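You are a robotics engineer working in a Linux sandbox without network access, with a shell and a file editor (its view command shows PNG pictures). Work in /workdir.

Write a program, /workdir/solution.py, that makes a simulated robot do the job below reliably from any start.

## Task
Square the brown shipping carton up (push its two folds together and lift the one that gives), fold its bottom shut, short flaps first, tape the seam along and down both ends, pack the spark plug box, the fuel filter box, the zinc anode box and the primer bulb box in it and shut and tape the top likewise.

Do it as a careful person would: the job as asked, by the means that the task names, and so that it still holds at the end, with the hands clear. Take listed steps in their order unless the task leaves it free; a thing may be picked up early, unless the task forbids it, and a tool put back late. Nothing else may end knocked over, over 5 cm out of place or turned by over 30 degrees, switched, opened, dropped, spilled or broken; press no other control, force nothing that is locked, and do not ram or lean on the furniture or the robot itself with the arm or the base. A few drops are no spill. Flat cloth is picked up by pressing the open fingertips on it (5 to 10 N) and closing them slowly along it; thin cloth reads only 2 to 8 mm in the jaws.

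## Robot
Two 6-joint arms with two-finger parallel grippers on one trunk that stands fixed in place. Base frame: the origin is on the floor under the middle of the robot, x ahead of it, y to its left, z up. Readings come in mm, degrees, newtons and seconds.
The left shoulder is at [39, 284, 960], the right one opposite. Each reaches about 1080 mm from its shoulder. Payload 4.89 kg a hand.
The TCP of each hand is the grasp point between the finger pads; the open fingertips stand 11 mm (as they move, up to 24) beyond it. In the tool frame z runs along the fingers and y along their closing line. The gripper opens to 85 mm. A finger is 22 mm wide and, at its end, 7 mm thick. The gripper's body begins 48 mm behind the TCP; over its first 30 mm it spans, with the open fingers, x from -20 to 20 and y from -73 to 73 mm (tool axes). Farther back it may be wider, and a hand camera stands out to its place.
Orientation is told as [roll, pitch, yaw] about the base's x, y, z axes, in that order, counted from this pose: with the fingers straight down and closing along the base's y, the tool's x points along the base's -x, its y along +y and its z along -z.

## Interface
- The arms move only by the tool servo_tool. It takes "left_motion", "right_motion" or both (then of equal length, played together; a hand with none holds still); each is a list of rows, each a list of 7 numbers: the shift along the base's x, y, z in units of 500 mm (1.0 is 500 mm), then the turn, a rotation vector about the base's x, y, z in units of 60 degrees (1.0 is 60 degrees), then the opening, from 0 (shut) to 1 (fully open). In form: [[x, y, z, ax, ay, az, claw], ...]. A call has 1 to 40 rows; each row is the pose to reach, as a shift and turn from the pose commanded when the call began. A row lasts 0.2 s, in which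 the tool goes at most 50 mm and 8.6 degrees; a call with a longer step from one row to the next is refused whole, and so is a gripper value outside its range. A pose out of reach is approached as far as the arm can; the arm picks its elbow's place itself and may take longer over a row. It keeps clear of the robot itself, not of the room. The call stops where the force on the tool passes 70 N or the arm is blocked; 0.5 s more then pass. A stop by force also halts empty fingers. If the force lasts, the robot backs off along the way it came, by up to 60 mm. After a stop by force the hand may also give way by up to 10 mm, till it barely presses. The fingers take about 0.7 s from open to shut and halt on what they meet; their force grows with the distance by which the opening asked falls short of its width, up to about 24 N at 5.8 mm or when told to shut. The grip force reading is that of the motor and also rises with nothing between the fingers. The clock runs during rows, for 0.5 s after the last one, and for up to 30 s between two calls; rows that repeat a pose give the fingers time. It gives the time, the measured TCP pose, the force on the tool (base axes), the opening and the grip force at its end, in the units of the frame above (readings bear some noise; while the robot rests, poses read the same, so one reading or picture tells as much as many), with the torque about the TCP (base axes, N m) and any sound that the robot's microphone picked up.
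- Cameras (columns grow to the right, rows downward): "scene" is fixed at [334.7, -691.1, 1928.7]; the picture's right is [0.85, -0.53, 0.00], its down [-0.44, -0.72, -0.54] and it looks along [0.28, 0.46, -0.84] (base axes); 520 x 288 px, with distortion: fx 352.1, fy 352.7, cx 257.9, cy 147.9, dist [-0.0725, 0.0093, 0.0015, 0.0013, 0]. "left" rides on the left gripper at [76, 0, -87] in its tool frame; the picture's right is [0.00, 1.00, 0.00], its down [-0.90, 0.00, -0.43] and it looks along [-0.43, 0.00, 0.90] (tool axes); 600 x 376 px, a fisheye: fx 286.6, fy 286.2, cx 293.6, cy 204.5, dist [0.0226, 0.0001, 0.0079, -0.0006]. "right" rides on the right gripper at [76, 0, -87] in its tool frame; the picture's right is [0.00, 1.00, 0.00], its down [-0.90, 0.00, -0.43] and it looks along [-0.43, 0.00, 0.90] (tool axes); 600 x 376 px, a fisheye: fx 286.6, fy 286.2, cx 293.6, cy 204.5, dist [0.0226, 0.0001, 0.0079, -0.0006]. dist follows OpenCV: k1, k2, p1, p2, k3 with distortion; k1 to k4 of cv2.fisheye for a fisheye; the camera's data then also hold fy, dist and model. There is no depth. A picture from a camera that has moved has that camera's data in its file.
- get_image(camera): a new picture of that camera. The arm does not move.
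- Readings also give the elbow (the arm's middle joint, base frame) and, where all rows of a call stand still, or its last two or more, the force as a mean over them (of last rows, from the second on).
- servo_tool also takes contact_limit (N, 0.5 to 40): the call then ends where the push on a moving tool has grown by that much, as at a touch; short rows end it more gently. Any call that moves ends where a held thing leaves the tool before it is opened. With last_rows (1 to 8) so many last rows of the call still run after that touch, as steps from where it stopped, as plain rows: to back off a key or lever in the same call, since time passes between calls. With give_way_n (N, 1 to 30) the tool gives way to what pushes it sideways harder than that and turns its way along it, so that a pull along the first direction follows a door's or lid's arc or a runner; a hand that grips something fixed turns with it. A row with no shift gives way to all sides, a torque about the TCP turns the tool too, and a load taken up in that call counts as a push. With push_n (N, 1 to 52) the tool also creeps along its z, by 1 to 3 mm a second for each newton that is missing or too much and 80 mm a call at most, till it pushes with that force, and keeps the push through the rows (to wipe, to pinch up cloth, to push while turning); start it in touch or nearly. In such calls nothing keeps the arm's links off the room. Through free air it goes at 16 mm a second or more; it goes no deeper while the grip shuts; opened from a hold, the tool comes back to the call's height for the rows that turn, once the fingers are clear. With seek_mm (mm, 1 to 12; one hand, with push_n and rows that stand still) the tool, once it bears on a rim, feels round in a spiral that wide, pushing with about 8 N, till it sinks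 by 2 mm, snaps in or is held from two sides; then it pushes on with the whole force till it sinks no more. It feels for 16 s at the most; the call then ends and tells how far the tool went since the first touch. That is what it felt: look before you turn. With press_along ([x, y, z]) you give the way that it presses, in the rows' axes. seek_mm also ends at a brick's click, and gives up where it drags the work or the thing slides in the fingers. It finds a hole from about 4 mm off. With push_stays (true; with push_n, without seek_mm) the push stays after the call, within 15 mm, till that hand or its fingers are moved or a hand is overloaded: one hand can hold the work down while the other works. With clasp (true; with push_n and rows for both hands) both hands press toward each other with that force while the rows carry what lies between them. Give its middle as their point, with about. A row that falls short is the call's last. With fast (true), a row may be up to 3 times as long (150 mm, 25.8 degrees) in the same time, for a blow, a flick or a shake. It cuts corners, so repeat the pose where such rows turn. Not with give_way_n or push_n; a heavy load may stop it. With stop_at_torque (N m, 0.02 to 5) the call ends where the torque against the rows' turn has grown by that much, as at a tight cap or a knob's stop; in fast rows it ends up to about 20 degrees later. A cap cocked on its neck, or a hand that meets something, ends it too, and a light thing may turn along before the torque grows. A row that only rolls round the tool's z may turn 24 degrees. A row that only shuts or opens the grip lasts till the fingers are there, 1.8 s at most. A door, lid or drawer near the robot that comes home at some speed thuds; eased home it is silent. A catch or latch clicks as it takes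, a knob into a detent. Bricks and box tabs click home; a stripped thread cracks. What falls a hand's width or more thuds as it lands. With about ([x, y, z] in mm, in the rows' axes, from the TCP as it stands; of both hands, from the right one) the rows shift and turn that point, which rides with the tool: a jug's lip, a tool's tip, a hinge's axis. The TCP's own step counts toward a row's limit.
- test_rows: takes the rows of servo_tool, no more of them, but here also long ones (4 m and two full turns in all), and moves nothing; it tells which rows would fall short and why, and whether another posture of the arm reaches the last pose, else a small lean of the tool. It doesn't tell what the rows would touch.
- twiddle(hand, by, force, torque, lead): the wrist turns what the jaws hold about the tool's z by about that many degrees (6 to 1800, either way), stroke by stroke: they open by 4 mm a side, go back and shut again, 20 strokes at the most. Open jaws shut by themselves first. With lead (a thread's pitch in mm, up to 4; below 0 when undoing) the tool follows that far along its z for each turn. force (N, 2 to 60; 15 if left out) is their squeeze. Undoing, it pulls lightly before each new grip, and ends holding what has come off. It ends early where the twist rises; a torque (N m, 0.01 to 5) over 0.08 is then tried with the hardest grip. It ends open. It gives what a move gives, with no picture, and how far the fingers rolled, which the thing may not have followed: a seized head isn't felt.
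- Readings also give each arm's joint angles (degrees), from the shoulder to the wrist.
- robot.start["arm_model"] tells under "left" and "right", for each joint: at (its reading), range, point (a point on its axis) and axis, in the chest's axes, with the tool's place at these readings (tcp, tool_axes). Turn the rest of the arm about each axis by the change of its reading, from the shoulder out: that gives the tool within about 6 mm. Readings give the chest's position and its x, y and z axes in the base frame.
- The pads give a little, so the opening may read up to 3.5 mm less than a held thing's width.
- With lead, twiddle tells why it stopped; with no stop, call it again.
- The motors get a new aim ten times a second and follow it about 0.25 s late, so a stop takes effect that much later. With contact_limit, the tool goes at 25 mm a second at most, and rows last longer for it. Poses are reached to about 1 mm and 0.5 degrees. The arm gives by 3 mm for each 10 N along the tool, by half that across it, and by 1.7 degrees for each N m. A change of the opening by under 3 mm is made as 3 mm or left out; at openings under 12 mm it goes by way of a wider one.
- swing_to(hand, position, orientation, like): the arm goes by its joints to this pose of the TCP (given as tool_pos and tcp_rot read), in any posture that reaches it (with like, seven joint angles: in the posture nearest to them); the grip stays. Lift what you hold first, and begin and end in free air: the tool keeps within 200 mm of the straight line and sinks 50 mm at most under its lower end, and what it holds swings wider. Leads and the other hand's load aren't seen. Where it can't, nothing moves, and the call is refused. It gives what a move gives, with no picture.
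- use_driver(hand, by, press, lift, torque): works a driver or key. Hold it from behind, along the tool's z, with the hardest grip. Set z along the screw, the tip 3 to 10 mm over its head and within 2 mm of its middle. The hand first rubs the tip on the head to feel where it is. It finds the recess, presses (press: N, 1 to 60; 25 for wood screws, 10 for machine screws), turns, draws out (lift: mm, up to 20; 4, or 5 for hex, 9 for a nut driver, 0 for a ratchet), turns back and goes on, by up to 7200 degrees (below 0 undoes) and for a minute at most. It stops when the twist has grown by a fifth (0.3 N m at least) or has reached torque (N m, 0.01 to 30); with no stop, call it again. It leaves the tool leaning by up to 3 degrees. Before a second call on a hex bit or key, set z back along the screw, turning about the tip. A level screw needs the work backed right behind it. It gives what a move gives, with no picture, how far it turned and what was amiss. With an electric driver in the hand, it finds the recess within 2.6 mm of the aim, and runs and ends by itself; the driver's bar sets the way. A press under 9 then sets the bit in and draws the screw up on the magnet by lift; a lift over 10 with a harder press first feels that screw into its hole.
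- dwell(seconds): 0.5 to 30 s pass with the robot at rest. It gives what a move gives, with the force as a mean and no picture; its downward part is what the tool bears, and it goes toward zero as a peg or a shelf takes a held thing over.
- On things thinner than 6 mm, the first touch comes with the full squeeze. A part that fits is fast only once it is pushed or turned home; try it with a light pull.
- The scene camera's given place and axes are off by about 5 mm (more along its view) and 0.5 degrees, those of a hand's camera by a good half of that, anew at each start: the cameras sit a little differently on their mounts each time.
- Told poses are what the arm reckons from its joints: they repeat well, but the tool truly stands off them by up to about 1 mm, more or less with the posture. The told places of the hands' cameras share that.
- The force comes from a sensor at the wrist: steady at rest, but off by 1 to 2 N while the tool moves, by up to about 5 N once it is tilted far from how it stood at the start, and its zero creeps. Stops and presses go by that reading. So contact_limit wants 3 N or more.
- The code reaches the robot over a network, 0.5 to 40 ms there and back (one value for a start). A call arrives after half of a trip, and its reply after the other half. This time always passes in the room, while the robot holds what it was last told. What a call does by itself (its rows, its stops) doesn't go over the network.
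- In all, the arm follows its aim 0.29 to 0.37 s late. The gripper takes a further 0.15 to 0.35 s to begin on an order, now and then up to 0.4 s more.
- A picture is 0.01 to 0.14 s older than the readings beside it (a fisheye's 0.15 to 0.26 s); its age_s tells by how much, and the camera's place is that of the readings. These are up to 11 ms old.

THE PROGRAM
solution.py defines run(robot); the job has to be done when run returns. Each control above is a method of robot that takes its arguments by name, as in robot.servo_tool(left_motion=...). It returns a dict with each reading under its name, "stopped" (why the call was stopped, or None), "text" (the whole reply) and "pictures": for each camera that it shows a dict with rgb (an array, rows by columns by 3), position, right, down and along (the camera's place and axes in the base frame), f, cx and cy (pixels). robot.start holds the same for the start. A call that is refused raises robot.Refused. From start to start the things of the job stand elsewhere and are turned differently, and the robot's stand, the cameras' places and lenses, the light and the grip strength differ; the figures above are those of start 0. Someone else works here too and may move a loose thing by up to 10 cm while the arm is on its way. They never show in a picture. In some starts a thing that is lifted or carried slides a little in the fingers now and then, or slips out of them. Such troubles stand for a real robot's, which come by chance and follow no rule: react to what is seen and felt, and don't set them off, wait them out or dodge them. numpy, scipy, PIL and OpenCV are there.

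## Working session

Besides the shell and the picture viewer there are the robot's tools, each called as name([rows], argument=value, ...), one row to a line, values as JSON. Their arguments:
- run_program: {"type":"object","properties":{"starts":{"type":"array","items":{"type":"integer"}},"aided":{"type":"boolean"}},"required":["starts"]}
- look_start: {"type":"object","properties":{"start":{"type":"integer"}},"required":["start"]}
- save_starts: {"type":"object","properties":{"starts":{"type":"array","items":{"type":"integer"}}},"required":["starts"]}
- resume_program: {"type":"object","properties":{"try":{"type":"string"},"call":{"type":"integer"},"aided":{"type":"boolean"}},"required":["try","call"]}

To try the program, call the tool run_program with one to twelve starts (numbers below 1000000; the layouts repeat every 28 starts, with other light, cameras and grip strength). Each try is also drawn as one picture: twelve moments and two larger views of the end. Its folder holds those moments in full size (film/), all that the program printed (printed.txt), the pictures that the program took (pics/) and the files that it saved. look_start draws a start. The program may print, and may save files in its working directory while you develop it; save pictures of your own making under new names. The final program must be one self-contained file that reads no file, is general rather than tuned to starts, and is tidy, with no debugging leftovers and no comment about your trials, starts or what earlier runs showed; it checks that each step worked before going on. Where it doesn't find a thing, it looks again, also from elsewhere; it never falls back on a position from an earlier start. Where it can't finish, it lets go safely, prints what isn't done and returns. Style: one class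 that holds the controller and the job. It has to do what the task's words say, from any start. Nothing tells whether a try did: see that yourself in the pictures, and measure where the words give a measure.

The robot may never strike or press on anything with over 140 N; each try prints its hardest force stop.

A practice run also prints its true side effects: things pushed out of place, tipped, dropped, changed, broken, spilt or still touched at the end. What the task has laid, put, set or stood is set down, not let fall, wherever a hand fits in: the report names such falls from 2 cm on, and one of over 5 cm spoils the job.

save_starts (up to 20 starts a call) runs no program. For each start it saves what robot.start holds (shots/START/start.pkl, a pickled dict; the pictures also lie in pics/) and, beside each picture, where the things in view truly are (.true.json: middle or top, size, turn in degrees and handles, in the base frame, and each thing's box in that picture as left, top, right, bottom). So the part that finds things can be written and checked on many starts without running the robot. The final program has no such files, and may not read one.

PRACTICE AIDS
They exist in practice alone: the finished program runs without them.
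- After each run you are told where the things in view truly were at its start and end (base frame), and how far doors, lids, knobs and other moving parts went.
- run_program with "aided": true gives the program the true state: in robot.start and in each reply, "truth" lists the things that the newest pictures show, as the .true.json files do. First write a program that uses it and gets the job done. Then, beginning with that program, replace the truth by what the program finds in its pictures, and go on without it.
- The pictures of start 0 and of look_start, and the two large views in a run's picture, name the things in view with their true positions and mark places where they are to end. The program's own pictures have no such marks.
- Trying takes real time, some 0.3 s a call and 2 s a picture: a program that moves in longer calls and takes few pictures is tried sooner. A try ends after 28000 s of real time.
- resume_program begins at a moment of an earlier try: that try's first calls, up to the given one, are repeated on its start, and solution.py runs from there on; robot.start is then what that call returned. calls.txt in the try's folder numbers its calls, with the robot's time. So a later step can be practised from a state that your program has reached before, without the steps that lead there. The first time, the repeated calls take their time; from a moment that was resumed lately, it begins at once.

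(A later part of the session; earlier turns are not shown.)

```bash
cd /workdir; ls; wc -l src/*.py; cat mk.py; cat exp_tail.py
```

```text
arm2.py
base.py
c.py
cam.py
dev_tail.py
dry.py
dv.py
e1.py
e2.py
exp_tail.py
kin.py
lg.sh
lib.py
mk.py
mont.py
o.png
o1.txt
o2.png
o2.txt
off.py
p1.py
pics
runs
shots
show.sh
sm.sh
solution.py
src
src_042
start0
t1.py
t10.py
t11.py
t12.py
t13.py
t14.py
t15.py
t16.py
t17.py
t18.py
t19.py
t2.py
t20.py
t21.py
t22.py
t23.py
t24.py
t25.py
t26.py
t3.py
t4.py
t5.py
t6.py
t7.py
t8.py
t9.py
tile.py
v
  274 src/a_head.py
  184 src/b_ctrl.py
  153 src/c_see.py
  665 src/d_job.py
    4 src/e_run.py
 1280 total
#!/usr/bin/env python3
"""mk.py [final] | [last=N] [from=RUN:STEP] [plain=1]"""
import sys,glob,base64,pickle
a=dict(x.split('=') if '=' in x else (x,1) for x in sys.argv[1:])
src=''.join(open(f).read() for f in sorted(glob.glob('/workdir/src/*.py')))
if 'final' not in a:
    st=''
    if 'from' in a:
        r,k=a['from'].split(':'); f=glob.glob(f'/workdir/runs/{r}*/state{int(k):02d}.pkl')[0]; b=open(f,'rb').read(); st=base64.b64encode(b).decode(); print(f,'resume at call',pickle.loads(b)[1])
    src+=open('/workdir/dev_tail.py').read()+f"\nLAST={a.get('last','None')}\nPLAIN={a.get('plain',0)}\nSTATE='{st}'\n"
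compile(src,'s','exec'); open('/workdir/solution.py','w').write(src)

def run(robot):
    r = Counting(robot, 0); s = Dev(r); s.survey()
    def t():
        s.travel(right=s.viewpoint(750, -400)); s.look('right'); g = s.truth.get('red tape gun', {}); return g.get('centre'), g.get('yaw'), g.get('tilt')
    print('edge', s.edge, 'home', t())
    s.carton = vec(s.edge + 84, -115, 865), turn(UP, ASKEW)
    for k in range(7):
        if k == 0:
            s.gun_home = s.gun; g = vec(s.edge + 200, -540, 769), turn(UP, -30); s.slide_gun(g); s.gun = g; s.roll_gun_over()
        else:
            s.pick_gun()
            if k == 1:
                s.move(right=s.gun_aloft(20))
            if k > 2:
                s.move(right=(s.aim['right'][0] + (0, 0, 50), *s.gun_at(0, 0, (-60, 20, -30, 0)[k - 3])[1:]))
            s.held.pop('right'); s.grip('right', 0.5); s.grip('right', 0.8); s.nudge('right', -30 * s.aim['right'][1][:, 2])
        a = t(); n = r.n
        ok = s.attempt('recover', s.recover_gun)
        print(k, n, a, ok, r.n, t())
        if not ok: break
```

```bash
cd /workdir; cat src/a_head.py src/b_ctrl.py
```

```text
"""Squares up a flat carton, tapes its bottom, packs four boxes and tapes its top.

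Millimetres, degrees and newtons, in the base frame. A pose is (point, axes, opening), a
place is (middle, axes). The carton's first axis runs along its seam toward the left hand.
"""
import itertools
import re

import cv2
import numpy as np
from scipy import ndimage
from scipy.spatial.transform import Rotation

HANDS = {"left": 1, "right": -1}
UP = np.array([0.0, 0.0, 1.0])
TABLE = 740.0
CLEAR = 1040.0                      # a hand at this height passes over everything
REACH = 890.0                       # of an upright hand, from the foot of its arm
WRIST, WRIST_ASIDE = 242.0, 133.0   # wrist behind the TCP, and beside the arm's plane
ARM, WRIST_LINK = 817.0, 100.0      # upper arm plus forearm, and from there to the wrist
CAMERA = np.array([76.0, 0.0, -87.0])
FINGER_EDGES = [((9.5, 44, 9), (9.5, 48.5, 9), (0.7, 0, 0.7)),
                ((7.5, 42.5, 9), (-10.5, 42.5, 9), (0, -1, 0)),
                ((-12.5, 42.5, 6), (-12.5, 42.5, -14), (0, -1, 0))]

# The carton on its way: its outer size, and where the middle of that lies from the middle of
# its walls. The hinges of the walls are 220 by 150 apart, and the flaps are 75 long.
FLAT = (372.0, 251.0, 10.0)
LYING = (218.0, 251.0, 153.0), (0.0, 0.0, 0.0)
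STANDING = (224.0, 154.0, 251.0), (0.0, 0.0, 0.0)
BOTTOM_UP = (224.0, 154.0, 178.0), (0.0, 0.0, -36.5)
ON_ITS_SIDE = (224.0, 178.0, 156.0), (0.0, 36.5, 0.0)
UPRIGHT = (224.0, 154.0, 178.0), (0.0, 0.0, 36.5)
SHUT = (224.0, 154.0, 105.0), (0.0, 0.0, 0.0)
HINGE, LID = 51.0, 52.5             # the long flaps' hinges and shut faces, over that middle
SQUARE, ASKEW = 91.0, 135.0         # the seam's headings for rolling over and for taping
BOXES = {"spark plug box": ("yellow", (92.0, 50.0, 28.0)),
         "fuel filter box": ("blue", (80.0, 42.0, 40.0)),
         "zinc anode box": ("green", (75.0, 48.0, 30.0)),
         "primer bulb box": ("red", (90.0, 45.0, 42.0))}

# The tape gun lying on its side: x toward the roller, z up, origin in its middle.
GUN_HEIGHT = 29.0
ROLL = np.array([36.0, 9.0, 27.0])
ROLLER = np.array([141.0, -50.0, 0.0])
HANDLE, HANDLE_SIZE = np.array([-83.5, -18.0, 0.0]), (139.0, 22.0, 34.0)
GUN_GRIP = np.array([-55.0, -18.0, 0.0])
SLANTS = (-60, -30, 0, 20)          # of the gun, backward from upright, on its way over the carton
ROLLING_FORCE = 6.0
GUN_OUTLINE = np.array([(-153, -30, 0), (-153, -6, 0), (10, 62, 0), (62, 62, 0), (153, -5, 0),
                        (153, -62, 0)])
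# The gun on its plate, overturned and on its edge: its roll and pitch, the height of its middle,
# a spot where its red meets the tape, and the arc of the roll's hub that shows.
GUN_RESTS = (((0, 0), GUN_HEIGHT, ROLL, range(0, 360, 10)),
             ((180, -4), 27.0, (36, 33, -27), range(35, 146, 4)),
             ((90, -6.4), 49.0, (-22, 0, 0), ()))

FLOOR_COLOUR = (1.023, 1.003, 0.973)
# Hue, its tolerance, and the chroma at which a colour begins to count and counts fully.
COLOURS = {"brown": (64, 10, 0.08, 0.32), "orange": (66, 10, 0.55, 0.8),
           "yellow": (83, 7, 0.15, 0.7), "red": (31, 12, 0.2, 0.8),
           "green": (170, 18, 0.08, 0.38), "blue": (240, 15, 0.12, 0.55)}


def vec(*values):
    return np.array(values, float)


def unit(v):
    return v / np.linalg.norm(v, axis=-1, keepdims=True)


def cos(angle):
    return np.cos(np.radians(angle))


def sin(angle):
    return np.sin(np.radians(angle))


def turn(axis, angle):
    return Rotation.from_rotvec(np.multiply.outer(angle, axis), degrees=True).as_matrix()


def level(azimuth):
    return vec(cos(azimuth), sin(azimuth), 0)


def heading(v):
    return np.degrees(np.arctan2(v[1], v[0]))


def wrap(angle, period=360):
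    return (angle + period / 2) % period - period / 2


def at_height(point, z):
    return vec(point[0], point[1], z)


def tool(z, x):
    """Tool axes with the fingers along z and the camera on the side of x."""
    z = unit(z)
    x = unit(x - z * (x @ z))
    return np.column_stack([x, np.cross(z, x), z])


def leaning(toward, angle):
    """Direction of the fingers of a hand that leans that way from upright."""
    return -UP * cos(angle) - toward * sin(angle)


def by_tip(tip, axes, opening):
    """The pose that puts the middle of the fingertips at tip."""
    beyond = 0.86 * np.sqrt(57 ** 2 - (42.5 * opening - 4.5) ** 2) - 25.5
    return tip - axes[:, 2] * beyond, axes, opening


def shifted(pose, by):
    return (pose[0] + by, *pose[1:])


def on_flap(angle, radius, off):
    """How far inward and how high a spot is that lies off the outside of a bent flap."""
    return radius * sin(angle) - off * cos(angle), radius * cos(angle) + off * sin(angle)


def footprint(place, size, offset=(0, 0)):
    corners = vec((1, 1), (-1, 1), (-1, -1), (1, -1)) * size[:2] / 2 + offset[:2]
    return place[0][:2] + corners @ place[1][:2, :2].T


def hull(*polygons):
    return cv2.convexHull(np.vstack(polygons).astype(np.float32))[:, 0]


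def overlap(one, other):
    return cv2.intersectConvexConvex(hull(one), hull(other))[0]


def angle_between(one, other):
    return np.degrees(Rotation.from_matrix(one @ other.T).magnitude())


def within(frame, place):
    """A place as seen from a pose or from another place."""
    return (place[0] - frame[0]) @ frame[1], frame[1].T @ place[1]


def outside(frame, place):
    """The inverse of within."""
    return frame[0] + frame[1] @ place[0], frame[1] @ place[1]


def between(one, other, share):
    """A place on the table that far on the way from one to the other."""
    angle = wrap(heading(other[1][:, 0]) - heading(one[1][:, 0]))
    return one[0] + (other[0] - one[0]) * share, turn(UP, angle * share) @ one[1]


def project(view, points):
    """Pixels of points in a fisheye picture."""
    local = (points - view["position"]) @ np.array([view["right"], view["down"], view["along"]]).T
    radius = np.hypot(local[..., 0], local[..., 1]) + 1e-9
    angle = np.arctan2(radius, local[..., 2])
    bent = angle * np.polyval([*view["dist"][::-1], 1], angle ** 2)
    return (local[..., :2] * (bent / radius)[..., None] * (view["f"], view["fy"])
            + (view["cx"], view["cy"]))


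def sample(view, image, points):
    """Values of an image at points in the room; nan where they are out of sight."""
    pixels = np.moveaxis(project(view, points)[..., ::-1], -1, 0)
    return ndimage.map_coordinates(image, pixels, order=1, cval=np.nan)


def plan_grid(xs, ys, z):
    return np.stack(np.broadcast_arrays(xs[:, None], ys[None, :], z), -1).astype(float)


def tint(view, colour):
    """How much each pixel is of this colour, from 0 to 1."""
    hue, tolerance, low, high = COLOURS[colour]
    off = np.abs(wrap(view["hue"] - hue))
    return (np.clip((view["chroma"] - low) / (high - low), 0, 1)
            * np.clip(2 - off / tolerance, 0, 1))


def outline(size, eye, middle=(0, 0, 0)):
    """Points and outward normals on the outline of a cuboid seen from eye, in its own axes."""
    half, eye = np.array(size) / 2, eye - middle
    points, normals = [], []
    for k, a, b in itertools.product(range(3), (-1, 1), (-1, 1)):
        i, j = (k + 1) % 3, (k + 2) % 3
        if (a * eye[i] > half[i]) != (b * eye[j] > half[j]):
            edge = np.zeros((int(np.clip(size[k] / 8, 2, 20)), 3))
            edge[:, k] = np.linspace(-0.85, 0.85, len(edge)) * half[k]
            edge[:, i], edge[:, j] = a * half[i], b * half[j]
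            normal = unit(np.cross(np.eye(3)[k], edge - eye))
            points.append(edge + middle)
            normals.append(normal * np.sign(a * normal[0, i] + b * normal[0, j]))
    return np.vstack(points), np.vstack(normals)


def circle(middle, radius, angles=range(0, 360, 10)):
    normals = np.array([level(a) for a in angles])
    return middle + radius * normals, normals


def align(view, model, place, span, finest=0.4, free=(0, 1, 5)):
    """Moves a place until the model's edges lie on those in the picture. The model gives
    (mask, points, normals) for an eye; free names shifts along the place's axes (0 to 2) and
    turns about them (3 to 5). Returns the place and the share of the edges that were found."""
    middle, axes = place
    tries = np.zeros((5 ** len(free), 6))
    tries[:, free] = list(itertools.product((0, -0.5, 0.5, -1, 1), repeat=len(free)))
    while span > finest:
        edges = model((view["position"] - middle) @ axes)
        size = np.mean([np.linalg.norm(points, axis=1).mean() for _, points, _ in edges])
        middles = middle + tries[:, :3] * span @ axes.T
        turned = axes @ Rotation.from_rotvec(tries[:, 3:] * span / size).as_matrix()
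        width = max(span, np.linalg.norm(view["position"] - middle) / 120)
        depths = vec(-1, -0.5, 0.5, 1)[:, None, None] * width
        steps = []
        for mask, points, normals in edges:
            probes = np.einsum("tij,dpj->tdpi", turned, points + depths * normals)
            seen = sample(view, mask, probes + middles[:, None, None])
            steps.append(seen[:, :2].mean(1) - seen[:, 2:].mean(1))
        steps = np.hstack(steps)
        best = np.nan_to_num(steps).sum(1).argmax()
        middle, axes = middles[best], turned[best]
        span *= 0.6
    visible = np.isfinite(steps[best])
    return (middle, axes), (steps[best] > 0.3).sum() / max(visible.sum(), len(visible) / 2)


def align_any_way(view, model, middle, span, period):
    """As align, for a thing on the table whose turn isn't known."""
    rough = [align(view, model, (middle, turn(UP, a)), span, span / 4)
             for a in range(0, period, 20)]
    return align(view, model, max(rough, key=lambda fit: fit[1])[0], span / 3)


def cuboid(mask, size, middle=(0, 0, 0), skew=0):
    """The model of a cuboid; with a skew, its top lies back along its first axis."""
    def edges(eye):
        points, normals = outline(size, eye + (skew * eye[2], 0, 0), middle)
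        return [(mask, points - points[:, 2:] * (skew, 0, 0), normals)]
    return edges


def mirrored(mask, lines, mirror):
    """The model of straight edges (from, to, outward normal) and of their mirror images."""
    points = np.vstack([np.linspace(start, end, 10) for start, end, _ in lines])
    normals = np.repeat([normal for _, _, normal in lines], 10, 0)
    return lambda eye: [(mask, points, normals), (mask, points * mirror, normals * mirror)]


def gun_model(view, side, arc):
    """The gun's handle and, on one of its sides, an arc of the hub."""
    red, orange = tint(view, "red"), tint(view, "orange")
    hub = [(mask, *circle(ROLL * (1, 1, side), radius, arc))
           for mask, radius in ((red, 35.5), (1 - orange, 36.5)) if arc]
    return lambda eye: hub + [(red, *outline(HANDLE_SIZE, eye, HANDLE))]


def roller_model(view):
    """The tape's two edges on the gun's roller, from the spot where the gun is held."""
    orange, middle = tint(view, "orange"), ROLLER - GUN_GRIP

    def edges(eye):
        arc = middle + 12 * np.array([level(heading(eye - middle) + a) for a in range(-70, 71, 7)])
        return [(orange, arc + 24 * side, np.tile(side, (len(arc), 1))) for side in (UP, -UP)]
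    return edges


class Packer:
    """Moves the two arms, reads the hands' cameras and does the job."""

    def __init__(self, robot):
        self.robot = robot
        self.now = dict(robot.start)
        self.aim = {hand: (*self.pose(hand), 1.0) for hand in HANDS}
        self.foot = {hand: vec(*self.now["chest position"]) + self.now["arm_model"][hand]["point"][0]
                     for hand in HANDS}
        self.held = {}                  # for each hand, the place of its load in the tool's axes
        self.views, self.white, self.camera_error = {}, {}, {}
        self.edge = self.gun = self.gun_home = self.flat = self.carton = self.shape = None
        self.flat_spot = self.spots = self.unloaded = self.path_error = None
        self.bias = np.zeros(3)         # how far off its true place the carton appears
        self.boxes, self.packed, self.in_hand, self.heard = {}, {}, None, []

    # Moving

    def note(self, reply):
        self.now.update(reply)
        self.heard += re.findall(r"\b(?:rip|snap)\b", reply["text"])
        return reply

    def pose(self, hand):
        turned = Rotation.from_euler("xyz", self.now[hand + "_tcp_rot"], degrees=True)
        return vec(*self.now[hand + "_tool_pos"]), turned.as_matrix() * (-1, 1, -1)

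    def force(self, hand):
        return vec(*self.now[hand + "_ft_force"])

    def width(self, hand):
        return self.now[hand + "_grip_width"]

    def distance(self, hand, point):
        return np.linalg.norm((point - self.foot[hand])[:2])

    def wrist(self, hand, pose):
        """The wrist's place from the foot of the arm, and the normal of the arm's plane."""
        wrist = pose[0] - WRIST * pose[1][:, 2] - self.foot[hand]
        aside = np.degrees(np.arcsin(min(WRIST_ASIDE / np.linalg.norm(wrist[:2]), 1)))
        return wrist, level(heading(wrist) + 90 + HANDS[hand] * aside)

    def wrist_roll(self, hand, pose):
        """The angle of the arm's last joint at a pose; it can't pass half a turn."""
        return heading(self.wrist(hand, pose)[1] @ pose[1][:, 1::-1])

    def out_of_reach(self, hand, pose):
        wrist, normal = self.wrist(hand, pose)
        span = wrist - WRIST_LINK * unit(np.cross(pose[1][:, 2], normal))
        return max(np.linalg.norm(np.cross(span, normal)) - ARM + 12, 0)

    def raised(self, hand, pose, height=CLEAR):
        """The pose at that height or more, drawn toward the arm's foot where it's out of reach."""
        pose = shifted(pose, UP * max(height - pose[0][2], 0))
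        outward = level(heading(self.wrist(hand, pose)[0]))
        return shifted(pose, -1.15 * self.out_of_reach(hand, pose) * outward)

    def line(self, hand, start, goal, step):
        """The straight way between two poses, turning to the side that the wrist allows, as a
        function of the share gone, and the number of rows that it needs."""
        swing = Rotation.from_matrix(goal[1] @ start[1].T).as_rotvec(degrees=True)

        def way(share):
            return (start[0] + (goal[0] - start[0]) * share,
                    turn(swing, share) @ start[1] @ turn(UP, spin * share), goal[2])

        spin, angle = 0, np.linalg.norm(swing)
        if angle > 20:
            shares = np.linspace(0, 1, 13)
            roll = np.unwrap([self.wrist_roll(hand, way(s)) for s in shares], period=360)[-1]
            spin = wrap(roll) - roll
            angle = 12 * max(angle_between(way(s)[1], way(s + 1 / 12)[1]) for s in shares[:-1])
        return way, int(np.ceil(max(np.linalg.norm(goal[0] - start[0]) / step, angle / 8, 0.5)))

    def move(self, step=48, rest=0, limit=None, **ways):
        """Takes the named hands to a pose each, or through lists of poses in step with each
        other. With a limit it ends at a touch, and tells whether there was one."""
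        ways = {hand: [self.aim[hand], *(way if isinstance(way, list) else [way])]
                for hand, way in ways.items()}
        rows = []
        for legs in zip(*(zip(way, way[1:]) for way in ways.values())):
            lines = {hand: self.line(hand, *leg, step) for hand, leg in zip(ways, legs)}
            count = max(needed for _, needed in lines.values())
            rows += [{hand: way(k / count) for hand, (way, _) in lines.items()}
                     for k in range(1, count + 1)]
        rows += rows[-1:] * rest
        for first in range(0, len(rows), 40):
            others = {hand: pose for hand, pose in self.aim.items() if hand not in ways}
            stop = self.send(rows[first:first + 40], limit)
            if not stop:
                continue
            if "as much as was asked" in stop:
                if others and any(self.missed(hand, pose) > 1 for hand, pose in others.items()):
                    self.move(**others)
                return True
            if "left the tool" not in stop or any(hand in stop for hand in self.held):
                raise RuntimeError(stop)
            left = rows[first + int(re.search(r"row (\d+)", stop)[1]) - 1:]
            if others:
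                self.move(**others)
            return self.move(step, 0, limit, **{hand: [row[hand] for row in left] for hand in ways})
        return False

    def missed(self, hand, pose):
        return np.linalg.norm(self.pose(hand)[0] - pose[0])

    def send(self, rows, limit):
        """Plays up to 40 rows of poses, and tells why they were stopped."""
        call = {"contact_limit": limit} if limit else {}
        for hand in rows[0]:
            start, axes, _ = self.aim[hand]
            call[hand + "_motion"] = [
                [*((point - start) / 500).tolist(),
                 *(Rotation.from_matrix(turned @ axes.T).as_rotvec(degrees=True) / 60).tolist(),
                 float(opening)] for point, turned, opening in (row[hand] for row in rows)]
        stop = self.note(self.robot.servo_tool(**call))["stopped"]
        self.aim.update(rows[-1])
        self.views = {}
        short = 0
        for hand, pose in self.aim.items():
            off = max(self.missed(hand, pose) - 0.7 * np.linalg.norm(self.force(hand)),
                      2 * angle_between(self.pose(hand)[1], pose[1])
                      - 5 * np.linalg.norm(self.now[hand + "_moment"]))
            if stop or off > 3:
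                self.aim[hand] = (*self.pose(hand), pose[2])
                short = max(short, off)
        if short > 20 and not stop:
            raise RuntimeError("a hand can't get there")
        return stop

    def nudge(self, hand, by, **options):
        return self.move(**{hand: shifted(self.aim[hand], by)}, **options)

    def grip(self, hand, opening):
        self.move(rest=2, **{hand: (*self.aim[hand][:2], opening)})

    def lower(self, depth, *hands, limit=3):
        """Lowers hands slowly until one of them touches something."""
        return self.move(step=2.5, limit=limit,
                         **{hand: shifted(self.aim[hand], -depth * UP) for hand in hands})

    def press(self, force, free):
        """Brings the downward push of hands to a force; free has their readings out of touch."""
        lowest = {hand: self.pose(hand)[0][2] - 20 for hand in free}
        for _ in range(16):
            lack = {hand: force - (self.force(hand) - zero)[2] for hand, zero in free.items()}
            if max(np.abs(list(lack.values()))) < 2.5:
                return
            if any(self.pose(hand)[0][2] < z for hand, z in lowest.items()):
                break
            self.move(rest=1, **{hand: shifted(self.aim[hand], -0.4 * lack[hand] * UP)
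                                 for hand in free})
        raise RuntimeError("there is nothing firm under the fingers")

    def travel(self, **goals):
        """Takes hands to their poses by way of a height at which nothing stands."""
        self.move(rest=1, **{hand: [self.raised(hand, self.aim[hand]), self.raised(hand, goal), goal]
                             for hand, goal in goals.items() if not self.is_at(hand, goal)})

    def is_at(self, hand, pose):
        return (self.missed(hand, pose) < 10 and angle_between(self.pose(hand)[1], pose[1]) < 3
                and self.aim[hand][2] == pose[2])

    def holding(self, hand, place):
        """The pose that brings the hand's load to a place."""
        axes = place[1] @ self.held[hand][1].T
        return place[0] - axes @ self.held[hand][0], axes, 0

    def reaching(self, hand, point):
        """The axes of a hand that leans toward its arm as far as it must to get to a point."""
        slope = np.clip((self.distance(hand, point) - REACH + 20) / WRIST, 0.1, 0.62)
        home = heading(self.foot[hand] - point)
        return tool(leaning(level(home), np.degrees(np.arcsin(slope))),
                    level(home - 90 * HANDS[hand]))

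    def viewpoint(self, x, y):
        """The pose with the camera high above that spot, looking down and ahead."""
        axes = tool(leaning(level(180), 8), level(180))
        return vec(x, y, 1260) - axes @ CAMERA, axes, 1

    def parked(self, hand):
        return self.viewpoint(540, 400 * HANDS[hand])
```

```bash
cd /workdir; cat src/c_see.py; sed -n 1,330p src/d_job.py
```

```text
    # Seeing

    def look(self, hand):
        """A picture with the hue and chroma of its pixels, the floor serving as a grey card."""
        if hand not in self.views:
            view = dict(self.note(self.robot.get_image(camera=hand))["pictures"][hand])
            view["position"] = vec(*view["position"])
            self.views[hand] = self.develop(hand, view)
        return self.views[hand]

    def develop(self, hand, view):
        raw = view["rgb"].astype(np.float32)
        if hand not in self.white:
            floor = view["position"] * (0, 1, 0) + plan_grid(np.r_[300:520:8], np.r_[-300:300:8], 0)
            grey = vec(*[np.nanmedian(sample(view, raw[..., c], floor)) for c in range(3)])
            self.white[hand] = grey / FLOOR_COLOUR
        rgb = raw / self.white[hand]
        rgb = cv2.GaussianBlur(np.where(raw > 250, rgb.max(2, keepdims=True), rgb), (0, 0), 0.6)
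        rgb /= np.percentile(rgb.mean(2), 85)
        red, green, blue = np.moveaxis(np.log(rgb + 0.04), 2, 0)
        warm, yellow = red - green, (red + green) / 2 - blue
        view["light"] = rgb.max(2)
        view["hue"] = np.degrees(np.arctan2(yellow, warm))
        view["chroma"] = np.hypot(warm, yellow) * np.clip(view["light"] / 0.09 - 1, 0, 1)
        point, axes = self.pose(hand)
        if hand not in self.camera_error:
            dark = np.clip((0.6 - view["light"]) / 0.3, 0, 1)
            fingers, _ = align(view, mirrored(dark, FINGER_EDGES, (1, -1, 1)), (point, axes), 4,
                               0.1, free=(0, 1, 2))
            self.camera_error[hand] = (fingers[0] - point) @ axes
        view["position"] = view["position"] - axes @ self.camera_error[hand]
        return view

    def find_table_edge(self, view):
        xs = np.arange(480.0, 800.0, 2)
        light = sample(view, view["light"], plan_grid(xs, np.arange(-700, 400, 5), TABLE))
        rise = np.nanmean(np.clip(light[6:] - light[:-6], -0.3, 0.3), 1)
        return xs[3 + np.nanargmax(rise)]

    def patches(self, view, mask, z, size, count=1, skip_gun=True):
        """The spots over the table around which there is most of a mask."""
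        spots = plan_grid(np.arange(self.edge - 20, self.edge + 500, 4), np.arange(-880, 540, 4), z)
        cover = np.nan_to_num(sample(view, mask, spots))
        if skip_gun:
            local = (spots - self.gun[0]) @ self.gun[1]
            cover[(np.abs(local[..., 0]) < 175) & (np.abs(local[..., 1]) < 80)] = 0
        cover = ndimage.gaussian_filter(cover, size / 12)
        for _ in range(count):
            best = np.unravel_index(cover.argmax(), cover.shape)
            if cover[best] > 0.08:
                yield spots[best]
            cover[np.linalg.norm(spots - spots[best], axis=2) < 1.5 * size] = 0

    def find_gun(self, view, rests=GUN_RESTS[:1]):
        red = tint(view, "red")
        ringed = red * ndimage.maximum_filter(tint(view, "orange"), 25)
        handle = HANDLE + np.linspace(-60, 60, 12)[:, None] * vec(1, 0, 0)
        spots = list(self.patches(view, ringed, TABLE + GUN_HEIGHT + ROLL[2], 60, 3, False))
        for (angles, height, meeting, arc), spot in itertools.product(rests, spots):
            tilt = Rotation.from_euler("xy", angles, degrees=True).as_matrix()
            places = [(at_height(spot - axes @ meeting, TABLE + height), axes)
                      for axes in turn(UP, np.arange(0, 360, 5)) @ tilt]
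            place = max(places, key=lambda p: np.nansum(sample(view, red, p[0] + handle @ p[1].T)))
            place, found = align(view, gun_model(view, tilt[2, 2], arc), place, 10,
                                 free=(0, 1, 5) if arc else (0, 2, 4))
            if found > 0.6:
                return place
        return None

    def find_flat_carton(self, view):
        """Its first axis points to the fold that is nearer to the slots in the upper layer."""
        brown = tint(view, "brown")
        for spot in self.patches(view, brown, TABLE + FLAT[2] / 2, 260):
            (middle, axes), found = align_any_way(view, cuboid(brown, FLAT), spot, 40, 180)
            if found > 0.65:
                depth = []
                for side in (1, -1):
                    strip = plan_grid(side * np.arange(15, 56), np.r_[-115:-65:5, 70:120:5], 5)
                    light = np.nanmedian(sample(view, view["light"], middle + strip @ axes.T), 1)
                    depth.append(1 - light.min() / np.median(light))
                return middle, axes @ turn(UP, 0 if depth[0] > depth[1] else 180)
        return None

    def find_carton(self, view):
        """The opened carton, in the shape that it should have by now."""
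        brown = tint(view, "brown")
        middle, axes = self.carton
        skews = (0.24, 0.12, 0.36) if self.shape == LYING else (0,)
        for spot in itertools.chain([middle], self.patches(view, brown, middle[2], 220)):
            for angle in (0, -25, 25):
                place, found = max((align(view, cuboid(brown, *self.shape, skew),
                                          (spot, turn(UP, angle) @ axes), 30) for skew in skews),
                                   key=lambda fit: fit[1])
                if found > 0.7:
                    return place[0] - self.bias, place[1]
        return None

    def is_taped(self, view, side):
        """Whether a strip unlike the card runs along that half of the seam and down its end."""
        middle, axes = self.find_carton(view) or self.carton
        path = [(u, LID) for u in range(0, 101, 10)] + [(112, LID - z) for z in (15, 25, 35)]
        spots = vec(*[[(side * u, v, z) for v in (-10, -5, 5, 10, -55, -45, 45, 55)] for u, z in path])
        seen = np.stack([sample(view, image, middle + self.bias + spots @ axes.T)
                         for image in (view["chroma"], np.log(view["light"] + 0.04))], -1)
        contrast = np.linalg.norm(np.median(seen[:, :4], 1) - np.median(seen[:, 4:], 1), axis=1)
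        return not np.any(contrast < 0.1)

    @staticmethod
    def whole_box(view, colour, spot):
        """The colour's mask with the labels of the box at that spot filled in, and its middle."""
        mask = tint(view, colour)
        ring = project(view, circle(spot, 100)[0]).astype(np.int32)
        near = cv2.fillPoly(np.zeros(mask.shape, np.uint8), [ring], 1)
        parts, _ = ndimage.label((mask > 0.4) & (near > 0), np.ones((3, 3)))
        areas = np.bincount(parts.ravel(), minlength=2)
        areas[0] = 0
        pixels = np.argwhere(areas[parts] > areas.max() / 12)[:, ::-1].astype(np.int32)
        if len(pixels) < 10:
            return mask, spot
        filled = cv2.fillConvexPoly(np.zeros_like(near), cv2.convexHull(pixels), 1)
        mask = np.maximum(mask, cv2.erode(filled, np.ones((3, 3), np.uint8)))
        spots = spot + plan_grid(np.arange(-100, 100, 3), np.arange(-100, 100, 3), 0)
        inside = sample(view, filled.astype(float), spots) > 0.5
        return mask, spots[inside].mean(0) if inside.any() else spot

    def find_box(self, view, name):
        """Place and size of a box, whichever face it lies on; its first axis is the longer."""
        colour, (long, wide, high) = BOXES[name]
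        fits = []
        for spot in self.patches(view, tint(view, colour), TABLE + high / 2, 70, 3):
            mask, spot = self.whole_box(view, colour, spot)
            for size, odds in (((long, wide, high), 0.15), ((long, high, wide), 0),
                               ((wide, high, long), 0)):
                place, found = align_any_way(view, cuboid(mask, size),
                                             at_height(spot, TABLE + size[2] / 2), 8, 180)
                fits.append((found + odds, place, size))
                if found + odds > 1:
                    return place, size
        found, place, size = max(fits, key=lambda fit: fit[0], default=(0, None, None))
        return (place, size) if found > 0.75 else None

    def search(self, hand, name, finder, near):
        """Looks at a spot and around it from one viewpoint after another, until the finder
        makes out the thing."""
        for offset in ((-170, 0), (-70, 130), (-70, -130), (-270, 0), (0, 0)):
            way = near[:2] + offset - self.foot[hand][:2]
            pose = self.viewpoint(*self.foot[hand][:2] + unit(way) * min(np.linalg.norm(way), 700))
            self.travel(**{hand: pose})
            found = finder(self.look(hand))
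            if found is not None:
                return found
        raise RuntimeError(f"the {name} is not to be seen")

    # Making room

    def survey(self):
        self.travel(left=self.viewpoint(610, 130), right=self.viewpoint(610, -420))
        self.edge = self.find_table_edge(self.look("left"))
        self.gun = self.search("right", "tape gun", self.find_gun, vec(780, -420))
        self.flat = self.search("right", "flat carton", self.find_flat_carton, vec(780, -420))
        self.choose_spots()

    def choose_spots(self):
        """Where to square, pack and tape the carton: on the table, beside the tape gun and
        within reach of the hands."""
        beside_gun = (self.gun[0] + GUN_OUTLINE @ self.gun[1].T)[:, 1].max()
        self.flat_spot = (vec(max(735, self.edge + 115), max(beside_gun + 271, -200),
                              TABLE + FLAT[2] / 2), turn(UP, 90))
        x, y = np.clip(self.edge + 84, 725, 805), max(beside_gun + 225, -150)
        reached = self.foot["left"][1] + 38 - np.sqrt(895 ** 2 - (x - self.foot["left"][0]) ** 2)
        self.spots = {SQUARE: vec(x, max(y, reached), TABLE), ASKEW: vec(x, max(y, -115), TABLE)}

    def in_the_way(self, patch):
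        """Whether a patch of the table is needed for the carton and the hands that work it."""
        zones = [footprint((spot, turn(UP, azimuth)), vec(407, 337 if azimuth == SQUARE else 200))
                 for azimuth, spot in self.spots.items()]
        if self.carton is None:
            zones += [footprint(between(self.flat, self.flat_spot, share), vec(*FLAT) + 30)
                      for share in np.linspace(0, 1, 6)]
            zones += [footprint(self.flat_spot, vec(370, 190), vec(185, 35)),
                      footprint(self.flat_spot, vec(280, 280), vec(140, 0))]
        return any(overlap(patch, zone) > 0 for zone in zones)

    def other_boxes(self, name):
        return [footprint(place, vec(*size)) for other, (place, size) in self.boxes.items()
                if other != name]

    def free_spot(self, name):
        """The nearest place on the bare table where a box is out of the way and easy to take."""
        (middle, _), size = self.boxes[name]
        spots = plan_grid(np.arange(self.edge + 55, 930, 15), np.arange(60, 455, 15), middle[2])
        places = [(spot, turn(UP, angle)) for spot in spots.reshape(-1, 3) for angle in (0, 90)
                  if self.distance("left", spot) < REACH - 20]
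        for gap in (40, 25):
            for place in sorted(places, key=lambda p: np.linalg.norm(p[0] - middle)):
                room = footprint(place, vec(*size) + 2 * gap)
                if not (self.in_the_way(footprint(place, vec(*size) + 20))
                        or any(overlap(room, other) for other in self.other_boxes(name))):
                    return place
        raise RuntimeError(f"there is no room for the {name}")

    def find_boxes(self):
        for name in BOXES:
            if name not in self.packed:
                self.boxes[name] = self.search("left", name, lambda v, n=name: self.find_box(v, n),
                                               vec(780, 130))

    def clear_table(self):
        for _ in range(14):
            self.find_boxes()
            misplaced = [name for name, (place, size) in self.boxes.items()
                         if self.in_the_way(footprint(place, vec(*size))) or not self.grasp(name)]
            if not misplaced:
                return
            name = min(misplaced, key=lambda n: self.distance("left", self.boxes[n][0][0])
                       + (0 if self.grasp(n) else 500))
            if self.pick_box(name):
                self.put_box(name, self.free_spot(name))
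        raise RuntimeError("the boxes stay in the way")

    def drag(self, start, goal, contacts, force):
        """Presses shut fingers on a thing, at spots given in its own axes, and slides it."""
        ways = {}
        for hand, contact in contacts.items():
            tips = [outside(between(start, goal, share), (contact, np.eye(3)))[0]
                    for share in np.linspace(0, 1, 7)]
            axes = self.reaching(hand, max(tips, key=lambda tip, h=hand: self.distance(h, tip)))
            ways[hand] = [by_tip(tip + 7 * np.hypot(*axes[:2, 2]) * UP, axes, 0) for tip in tips]
        self.travel(**{hand: shifted(way[0], 60 * UP) for hand, way in ways.items()})
        free = {hand: self.force(hand) for hand in ways}
        if self.move(limit=4, **{hand: shifted(way[0], 4 * UP) for hand, way in ways.items()}):
            raise RuntimeError("something is under the fingers")
        self.press(force, free)
        self.move(step=10, **{hand: [shifted(pose, self.aim[hand][0] - way[0][0]) for pose in way]
                              for hand, way in ways.items()})
        self.move(**{hand: shifted(self.aim[hand], 60 * UP) for hand in ways})

    # Boxes

    def grasp(self, name):
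        """A pose that takes a box across its width with room for the fingers, if there is one."""
        (middle, axes), size = self.boxes[name]
        poses = []
        for ahead, side in itertools.product((12, 0), (1, -1)):
            tip = at_height(middle + side * ahead * axes[:, 0], TABLE + max(7, size[2] - 26))
            pose = by_tip(tip, tool(-UP, side * axes[:, 0]), size[1] / 85)
            fingers = footprint(pose, vec(28, size[1] + 44))
            if (self.distance("left", tip) < REACH + 15 and abs(self.wrist_roll("left", pose)) < 165
                    and not any(overlap(fingers, other) for other in self.other_boxes(name))):
                poses.append((*pose[:2], (size[1] + 16) / 85))
        return poses[0] if poses else None

    def pick_box(self, name):
        """Lifts a box. Where it can't be taken, draws it toward free room and returns False."""
        for _ in range(4):
            place, size = self.boxes[name]
            pose = self.grasp(name)
            if not pose:
                way = self.free_spot(name)[0] - place[0]
                goal = place[0] + unit(way) * min(np.linalg.norm(way), 160), place[1]
                self.drag(place, goal, {"left": size[2] / 2 * UP}, 5)
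                return False
            over = (at_height(pose[0], TABLE + 140), *pose[1:])
            if self.missed("left", over) < 15 and angle_between(over[1], self.aim["left"][1]) < 15:
                break
            self.travel(left=over)
            seen = self.find_box(self.look("left"), name)
            if seen is None:
                return False
            self.boxes[name] = seen
        else:
            return False
        self.move(left=(at_height(pose[0], TABLE + size[2] + 45), *pose[1:]))
        if self.move(left=pose, step=4, limit=4):
            self.nudge("left", 4 * UP)
            if self.aim["left"][0][2] - 20 > TABLE + size[2] - 8:
                self.nudge("left", 60 * UP)
                return False
        self.grip("left", 0)
        if abs(self.width("left") - size[1] + 1) > 5:
            self.grip("left", pose[2])
            self.nudge("left", 60 * UP)
            return False
        middle, axes = within(self.pose("left"), place)
        self.held["left"], self.in_hand = (middle * (1, 0, 1), np.diag([1, -1, -1])), name
        self.nudge("left", 62 * UP, step=20)
        return True

    def put_box(self, name, place):
        ways = [self.holding("left", (place[0], turn(UP, angle) @ place[1])) for angle in (0, 180)]
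        pose = min(ways, key=lambda way: abs(self.wrist_roll("left", way)))
        self.move(left=[shifted(pose, 62 * UP), shifted(pose, 20 * UP)], step=30)
        self.set_down("left", 30, (self.boxes[name][1][1] + 16) / 85)
        self.nudge("left", 60 * UP)

    def set_down(self, hand, depth, opening):
        if not self.lower(depth, hand):
            raise RuntimeError("there is nothing to set the load on")
        del self.held[hand]
        self.grip(hand, opening)

    def pack(self, name):
        """The boxes go into the carton in two stacks, the hand's camera toward the middle."""
        self.locate_carton()
        self.travel(right=self.parked("right"))
        for _ in range(6):
            if self.pick_box(name):
                break
            self.find_boxes()
        else:
            raise RuntimeError(f"the {name} can't be taken")
        size = self.boxes[name][1]
        side = (1, -1, -1, 1)[len(self.packed)]
        below = 7 + sum(high for at, high in self.packed.values() if at == side)
        place = outside(self.carton, (vec(50 * side, 0, below + size[2] / 2 - LID),
                                      turn(UP, 90 + 90 * side)))
        pose = self.holding("left", place)
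        above = at_height(pose[0], 885), *pose[1:]
        entry = at_height(above[0] + self.carton[1][:, 0] * 45 * (side < 0), 970), *pose[1:]
        self.move(left=[self.raised("left", self.aim["left"], 970), entry], rest=1)
        if self.move(left=[above, shifted(pose, 12 * UP)], limit=4):
            raise RuntimeError(f"the {name} meets something on its way in")
        self.set_down("left", 24, (size[1] + 9) / 85)
        self.packed[name] = side, size[2]
        del self.boxes[name]
        opening = self.aim["left"][2]
        self.move(left=[(*above[:2], opening), (*entry[:2], opening)], step=30)
        self.move(left=shifted(self.aim["left"], vec(-60, 80, CLEAR - 970)))

    # Squaring and carrying the carton

    def lay_ready(self):
        """Slides the flat carton to its spot."""
        for _ in range(8):
            self.travel(left=self.parked("left"))
            self.flat = self.search("right", "flat carton", self.find_flat_carton, self.flat[0])
            angle = angle_between(self.flat[1], self.flat_spot[1])
            if np.linalg.norm(self.flat[0] - self.flat_spot[0]) < 15 and angle < 5:
                return
            goal = between(self.flat, self.flat_spot, min(1, 50 / max(angle, 1)))

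            def awkward(contact, places=(self.flat, goal)):
                arms = [axes @ contact for _, axes in places]
                beyond = max(self.distance(hand, middle + side * arm) - REACH - 90
                             for hand, side in HANDS.items() for (middle, _), arm in zip(places, arms))
                return 3 * max(beyond, 0) - min(*(arm[1] for arm in arms), 110) - np.hypot(*contact[:2])

            rim = [vec(u, v, 0) for u in range(-160, 161, 40) for v in range(-100, 101, 25)]
            contact = min(rim, key=awkward)
            self.drag(self.flat, goal, {hand: side * contact + 7 * UP
                                        for hand, side in HANDS.items()}, 8)
            self.flat = goal
        raise RuntimeError("the flat carton doesn't slide to its spot")

    def square_up(self):
        """Pushes the two folds together and lifts the right one. Then presses the carton well
        past square, as its creases keep only a part of any bend."""
        self.lay_ready()
        table = dict.fromkeys(HANDS, 0.0)

        def finger(hand, u, z, lean, inset, opening):
            axes = tool(leaning(vec(HANDS[hand], 0, 0), lean), vec(0, 1, 0))
            tip = vec(u, 0, z + table[hand] - FLAT[2] / 2) + inset * axes[:, 1]
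            return by_tip(*outside(self.flat, (tip, axes)), opening)

        def left(u, z=0, lean=12):
            """The shut fingers' inner edge is at u, and their lowest one z over the table."""
            return finger("left", u, z + 14 * sin(lean), lean, 7, 0)

        def right(u, z, lean=25):
            """The outer finger's inner edge is at u and z; the other one hovers over the card."""
            return finger("right", u, z, lean, 12, 0.28)

        def pressed(angle):
            return right(-40 - 150 * cos(angle), 150 * sin(angle), 8)

        self.travel(left=left(200, 60), right=right(-200, 60))
        self.move(left=left(200, 22), right=right(-200, 25))
        for hand, pose in (("left", left(200)), ("right", right(-200, 3))):
            touched = self.lower(27, hand)
            table[hand] = self.pose(hand)[0][2] - pose[0][2]
            if not touched or abs(table[hand]) > 3:
                raise RuntimeError("the table beside the folds is not free")
        self.move(left=left(200), right=right(-200, 9.5))
        self.move(left=left(181), right=right(-181, 9.5), step=3, rest=1)
        if (self.force("left") - self.force("right")) @ self.flat[1][:, 0] < 5:
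            raise RuntimeError("the folds are not between the fingers")
        self.move(right=right(-180, 34.5), step=4, rest=1)
        self.move(left=left(177), right=right(-176, 34.5), step=1, rest=3)
        angles = (20, 30, 45, 60, 75, 85)
        self.move(left=[left(183, 1, min(1.15 * angle, 50)) for angle in angles],
                  right=[right(-35 - 145 * cos(a), 3.5 + 145 * sin(a)) for a in angles], step=8)
        self.move(right=[pressed(87), pressed(90)], rest=1)
        self.nudge("left", self.flat[1] @ (110, 0, 110))
        self.move(right=[pressed(angle) for angle in range(92, 135, 3)], rest=2)
        self.move(right=[pressed(angle) for angle in range(128, 79, -4)])
        self.nudge("right", self.flat[1] @ (-15, 0, 40), step=8)
        self.shape, self.carton = LYING, outside(self.flat, (vec(50, 0, 73.5), np.eye(3)))
        try:
            self.locate_carton()
        except RuntimeError:
            self.carton = None
            raise

    def locate_carton(self):
        self.travel(left=self.parked("left"),
                    right=self.viewpoint(*self.carton[0][:2] + (-170, 0)))
        self.carton = self.search("right", "carton", self.find_carton, self.carton[0])

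    @staticmethod
    def clasp(key):
        """Both hands' poses at the end walls, for the carton's middle and heading, the lean of
        the hands toward the robot and their gap from the walls."""
        middle, (azimuth, lean, gap) = key[:3], key[3:]
        along, ahead = level(azimuth), leaning(level(azimuth + 90), lean)
        poses = {}
        for hand, side in HANDS.items():
            axes = tool(ahead * sin(50) - side * along * cos(50), side * along)
            poses[hand] = middle + side * (112.5 + gap) * along + axes @ (11, 0, -19), axes, 0.65
        return poses

    def sweep(self, *keys, **options):
        steps = []
        for one, other in zip(keys, keys[1:]):
            count = max(int(np.ceil(np.max(np.abs(other - one) / (20, 20, 20, 5, 6, 6)))), 1)
            steps += [self.clasp(key) for key in np.linspace(one, other, count + 1)[1:]]
        return self.move(**{hand: [step[hand] for step in steps] for hand in HANDS}, **options)

    def carry(self, azimuth, shape):
        """Takes the carton between both hands to the work spot; where it is to get another
        shape, rolls it over forward by a quarter turn on the way."""
        def key(place, its_shape, lean):
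            return vec(*place[0] + 0.7 * place[1] @ its_shape[1], heading(place[1][:, 0]), lean, -4)

        def off(at):
            return at + vec(*100 * level(at[3] + 90) + 140 * UP, 0, 0, gap)

        self.locate_carton()
        rolls = shape != self.shape
        middle = self.spots[azimuth] + (shape[0][2] / 2 - shape[1][2]) * UP
        gap = 48 if self.shape == LYING else 30
        start = key(self.carton, self.shape, 55 if rolls else 27)
        goal = key((middle, turn(UP, azimuth)), shape, -35 if rolls else 27)
        up, apart = np.eye(6)[2], gap * np.eye(6)[5]
        self.travel(**self.clasp(off(start)))
        if self.move(limit=6, **self.clasp(start + apart)):
            raise RuntimeError("the hands don't get down beside the carton")
        free = self.force("left") - self.force("right")
        self.sweep(start + apart, start, rest=2)
        if (self.force("left") - self.force("right") - free) @ level(start[3]) < 12:
            raise RuntimeError("the carton is not between the hands")
        height = 900 if rolls else start[2] + 12
        self.sweep(start, start + (height - start[2]) * up, goal + (height - goal[2]) * up,
                   goal + 10 * up)
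        self.shape, self.carton = shape, (middle, turn(UP, azimuth))
        self.lower(22, *HANDS)
        goal[2] += self.pose("left")[0][2] - self.clasp(goal)["left"][0][2]
        self.sweep(goal, goal + apart, off(goal))
        self.locate_carton()
        if rolls and np.linalg.norm(self.carton[0] - middle) < 12:
            self.bias += self.carton[0] - middle
            self.carton = middle, self.carton[1]

    # Folding

    def at_carton(self, axes, opening, u, v, z):
        """The pose with the fingertips at a spot, all in the carton's axes, z over the hinges."""
        return by_tip(*outside(self.carton, (vec(u, v, z + HINGE), axes)), opening)

    def left_fingers(self, *spot, opening=0.5):
        along = vec(1, 0, 0)
        return self.at_carton(tool(leaning(along, 35), along), opening, *spot)

    def right_fingers(self, *spot):
        return self.at_carton(tool(-UP, vec(0, 1, 0)), 1, *spot)

    def on_far_flap(self, angle):
        inward, z = on_flap(angle, 48, 3.5)
        return self.right_fingers(-20, inward - 86, z)

    def on_near_flap(self, angle):
        inward, z = on_flap(angle, np.interp(angle, (30, 80), (61, 48)), 3.5)
```

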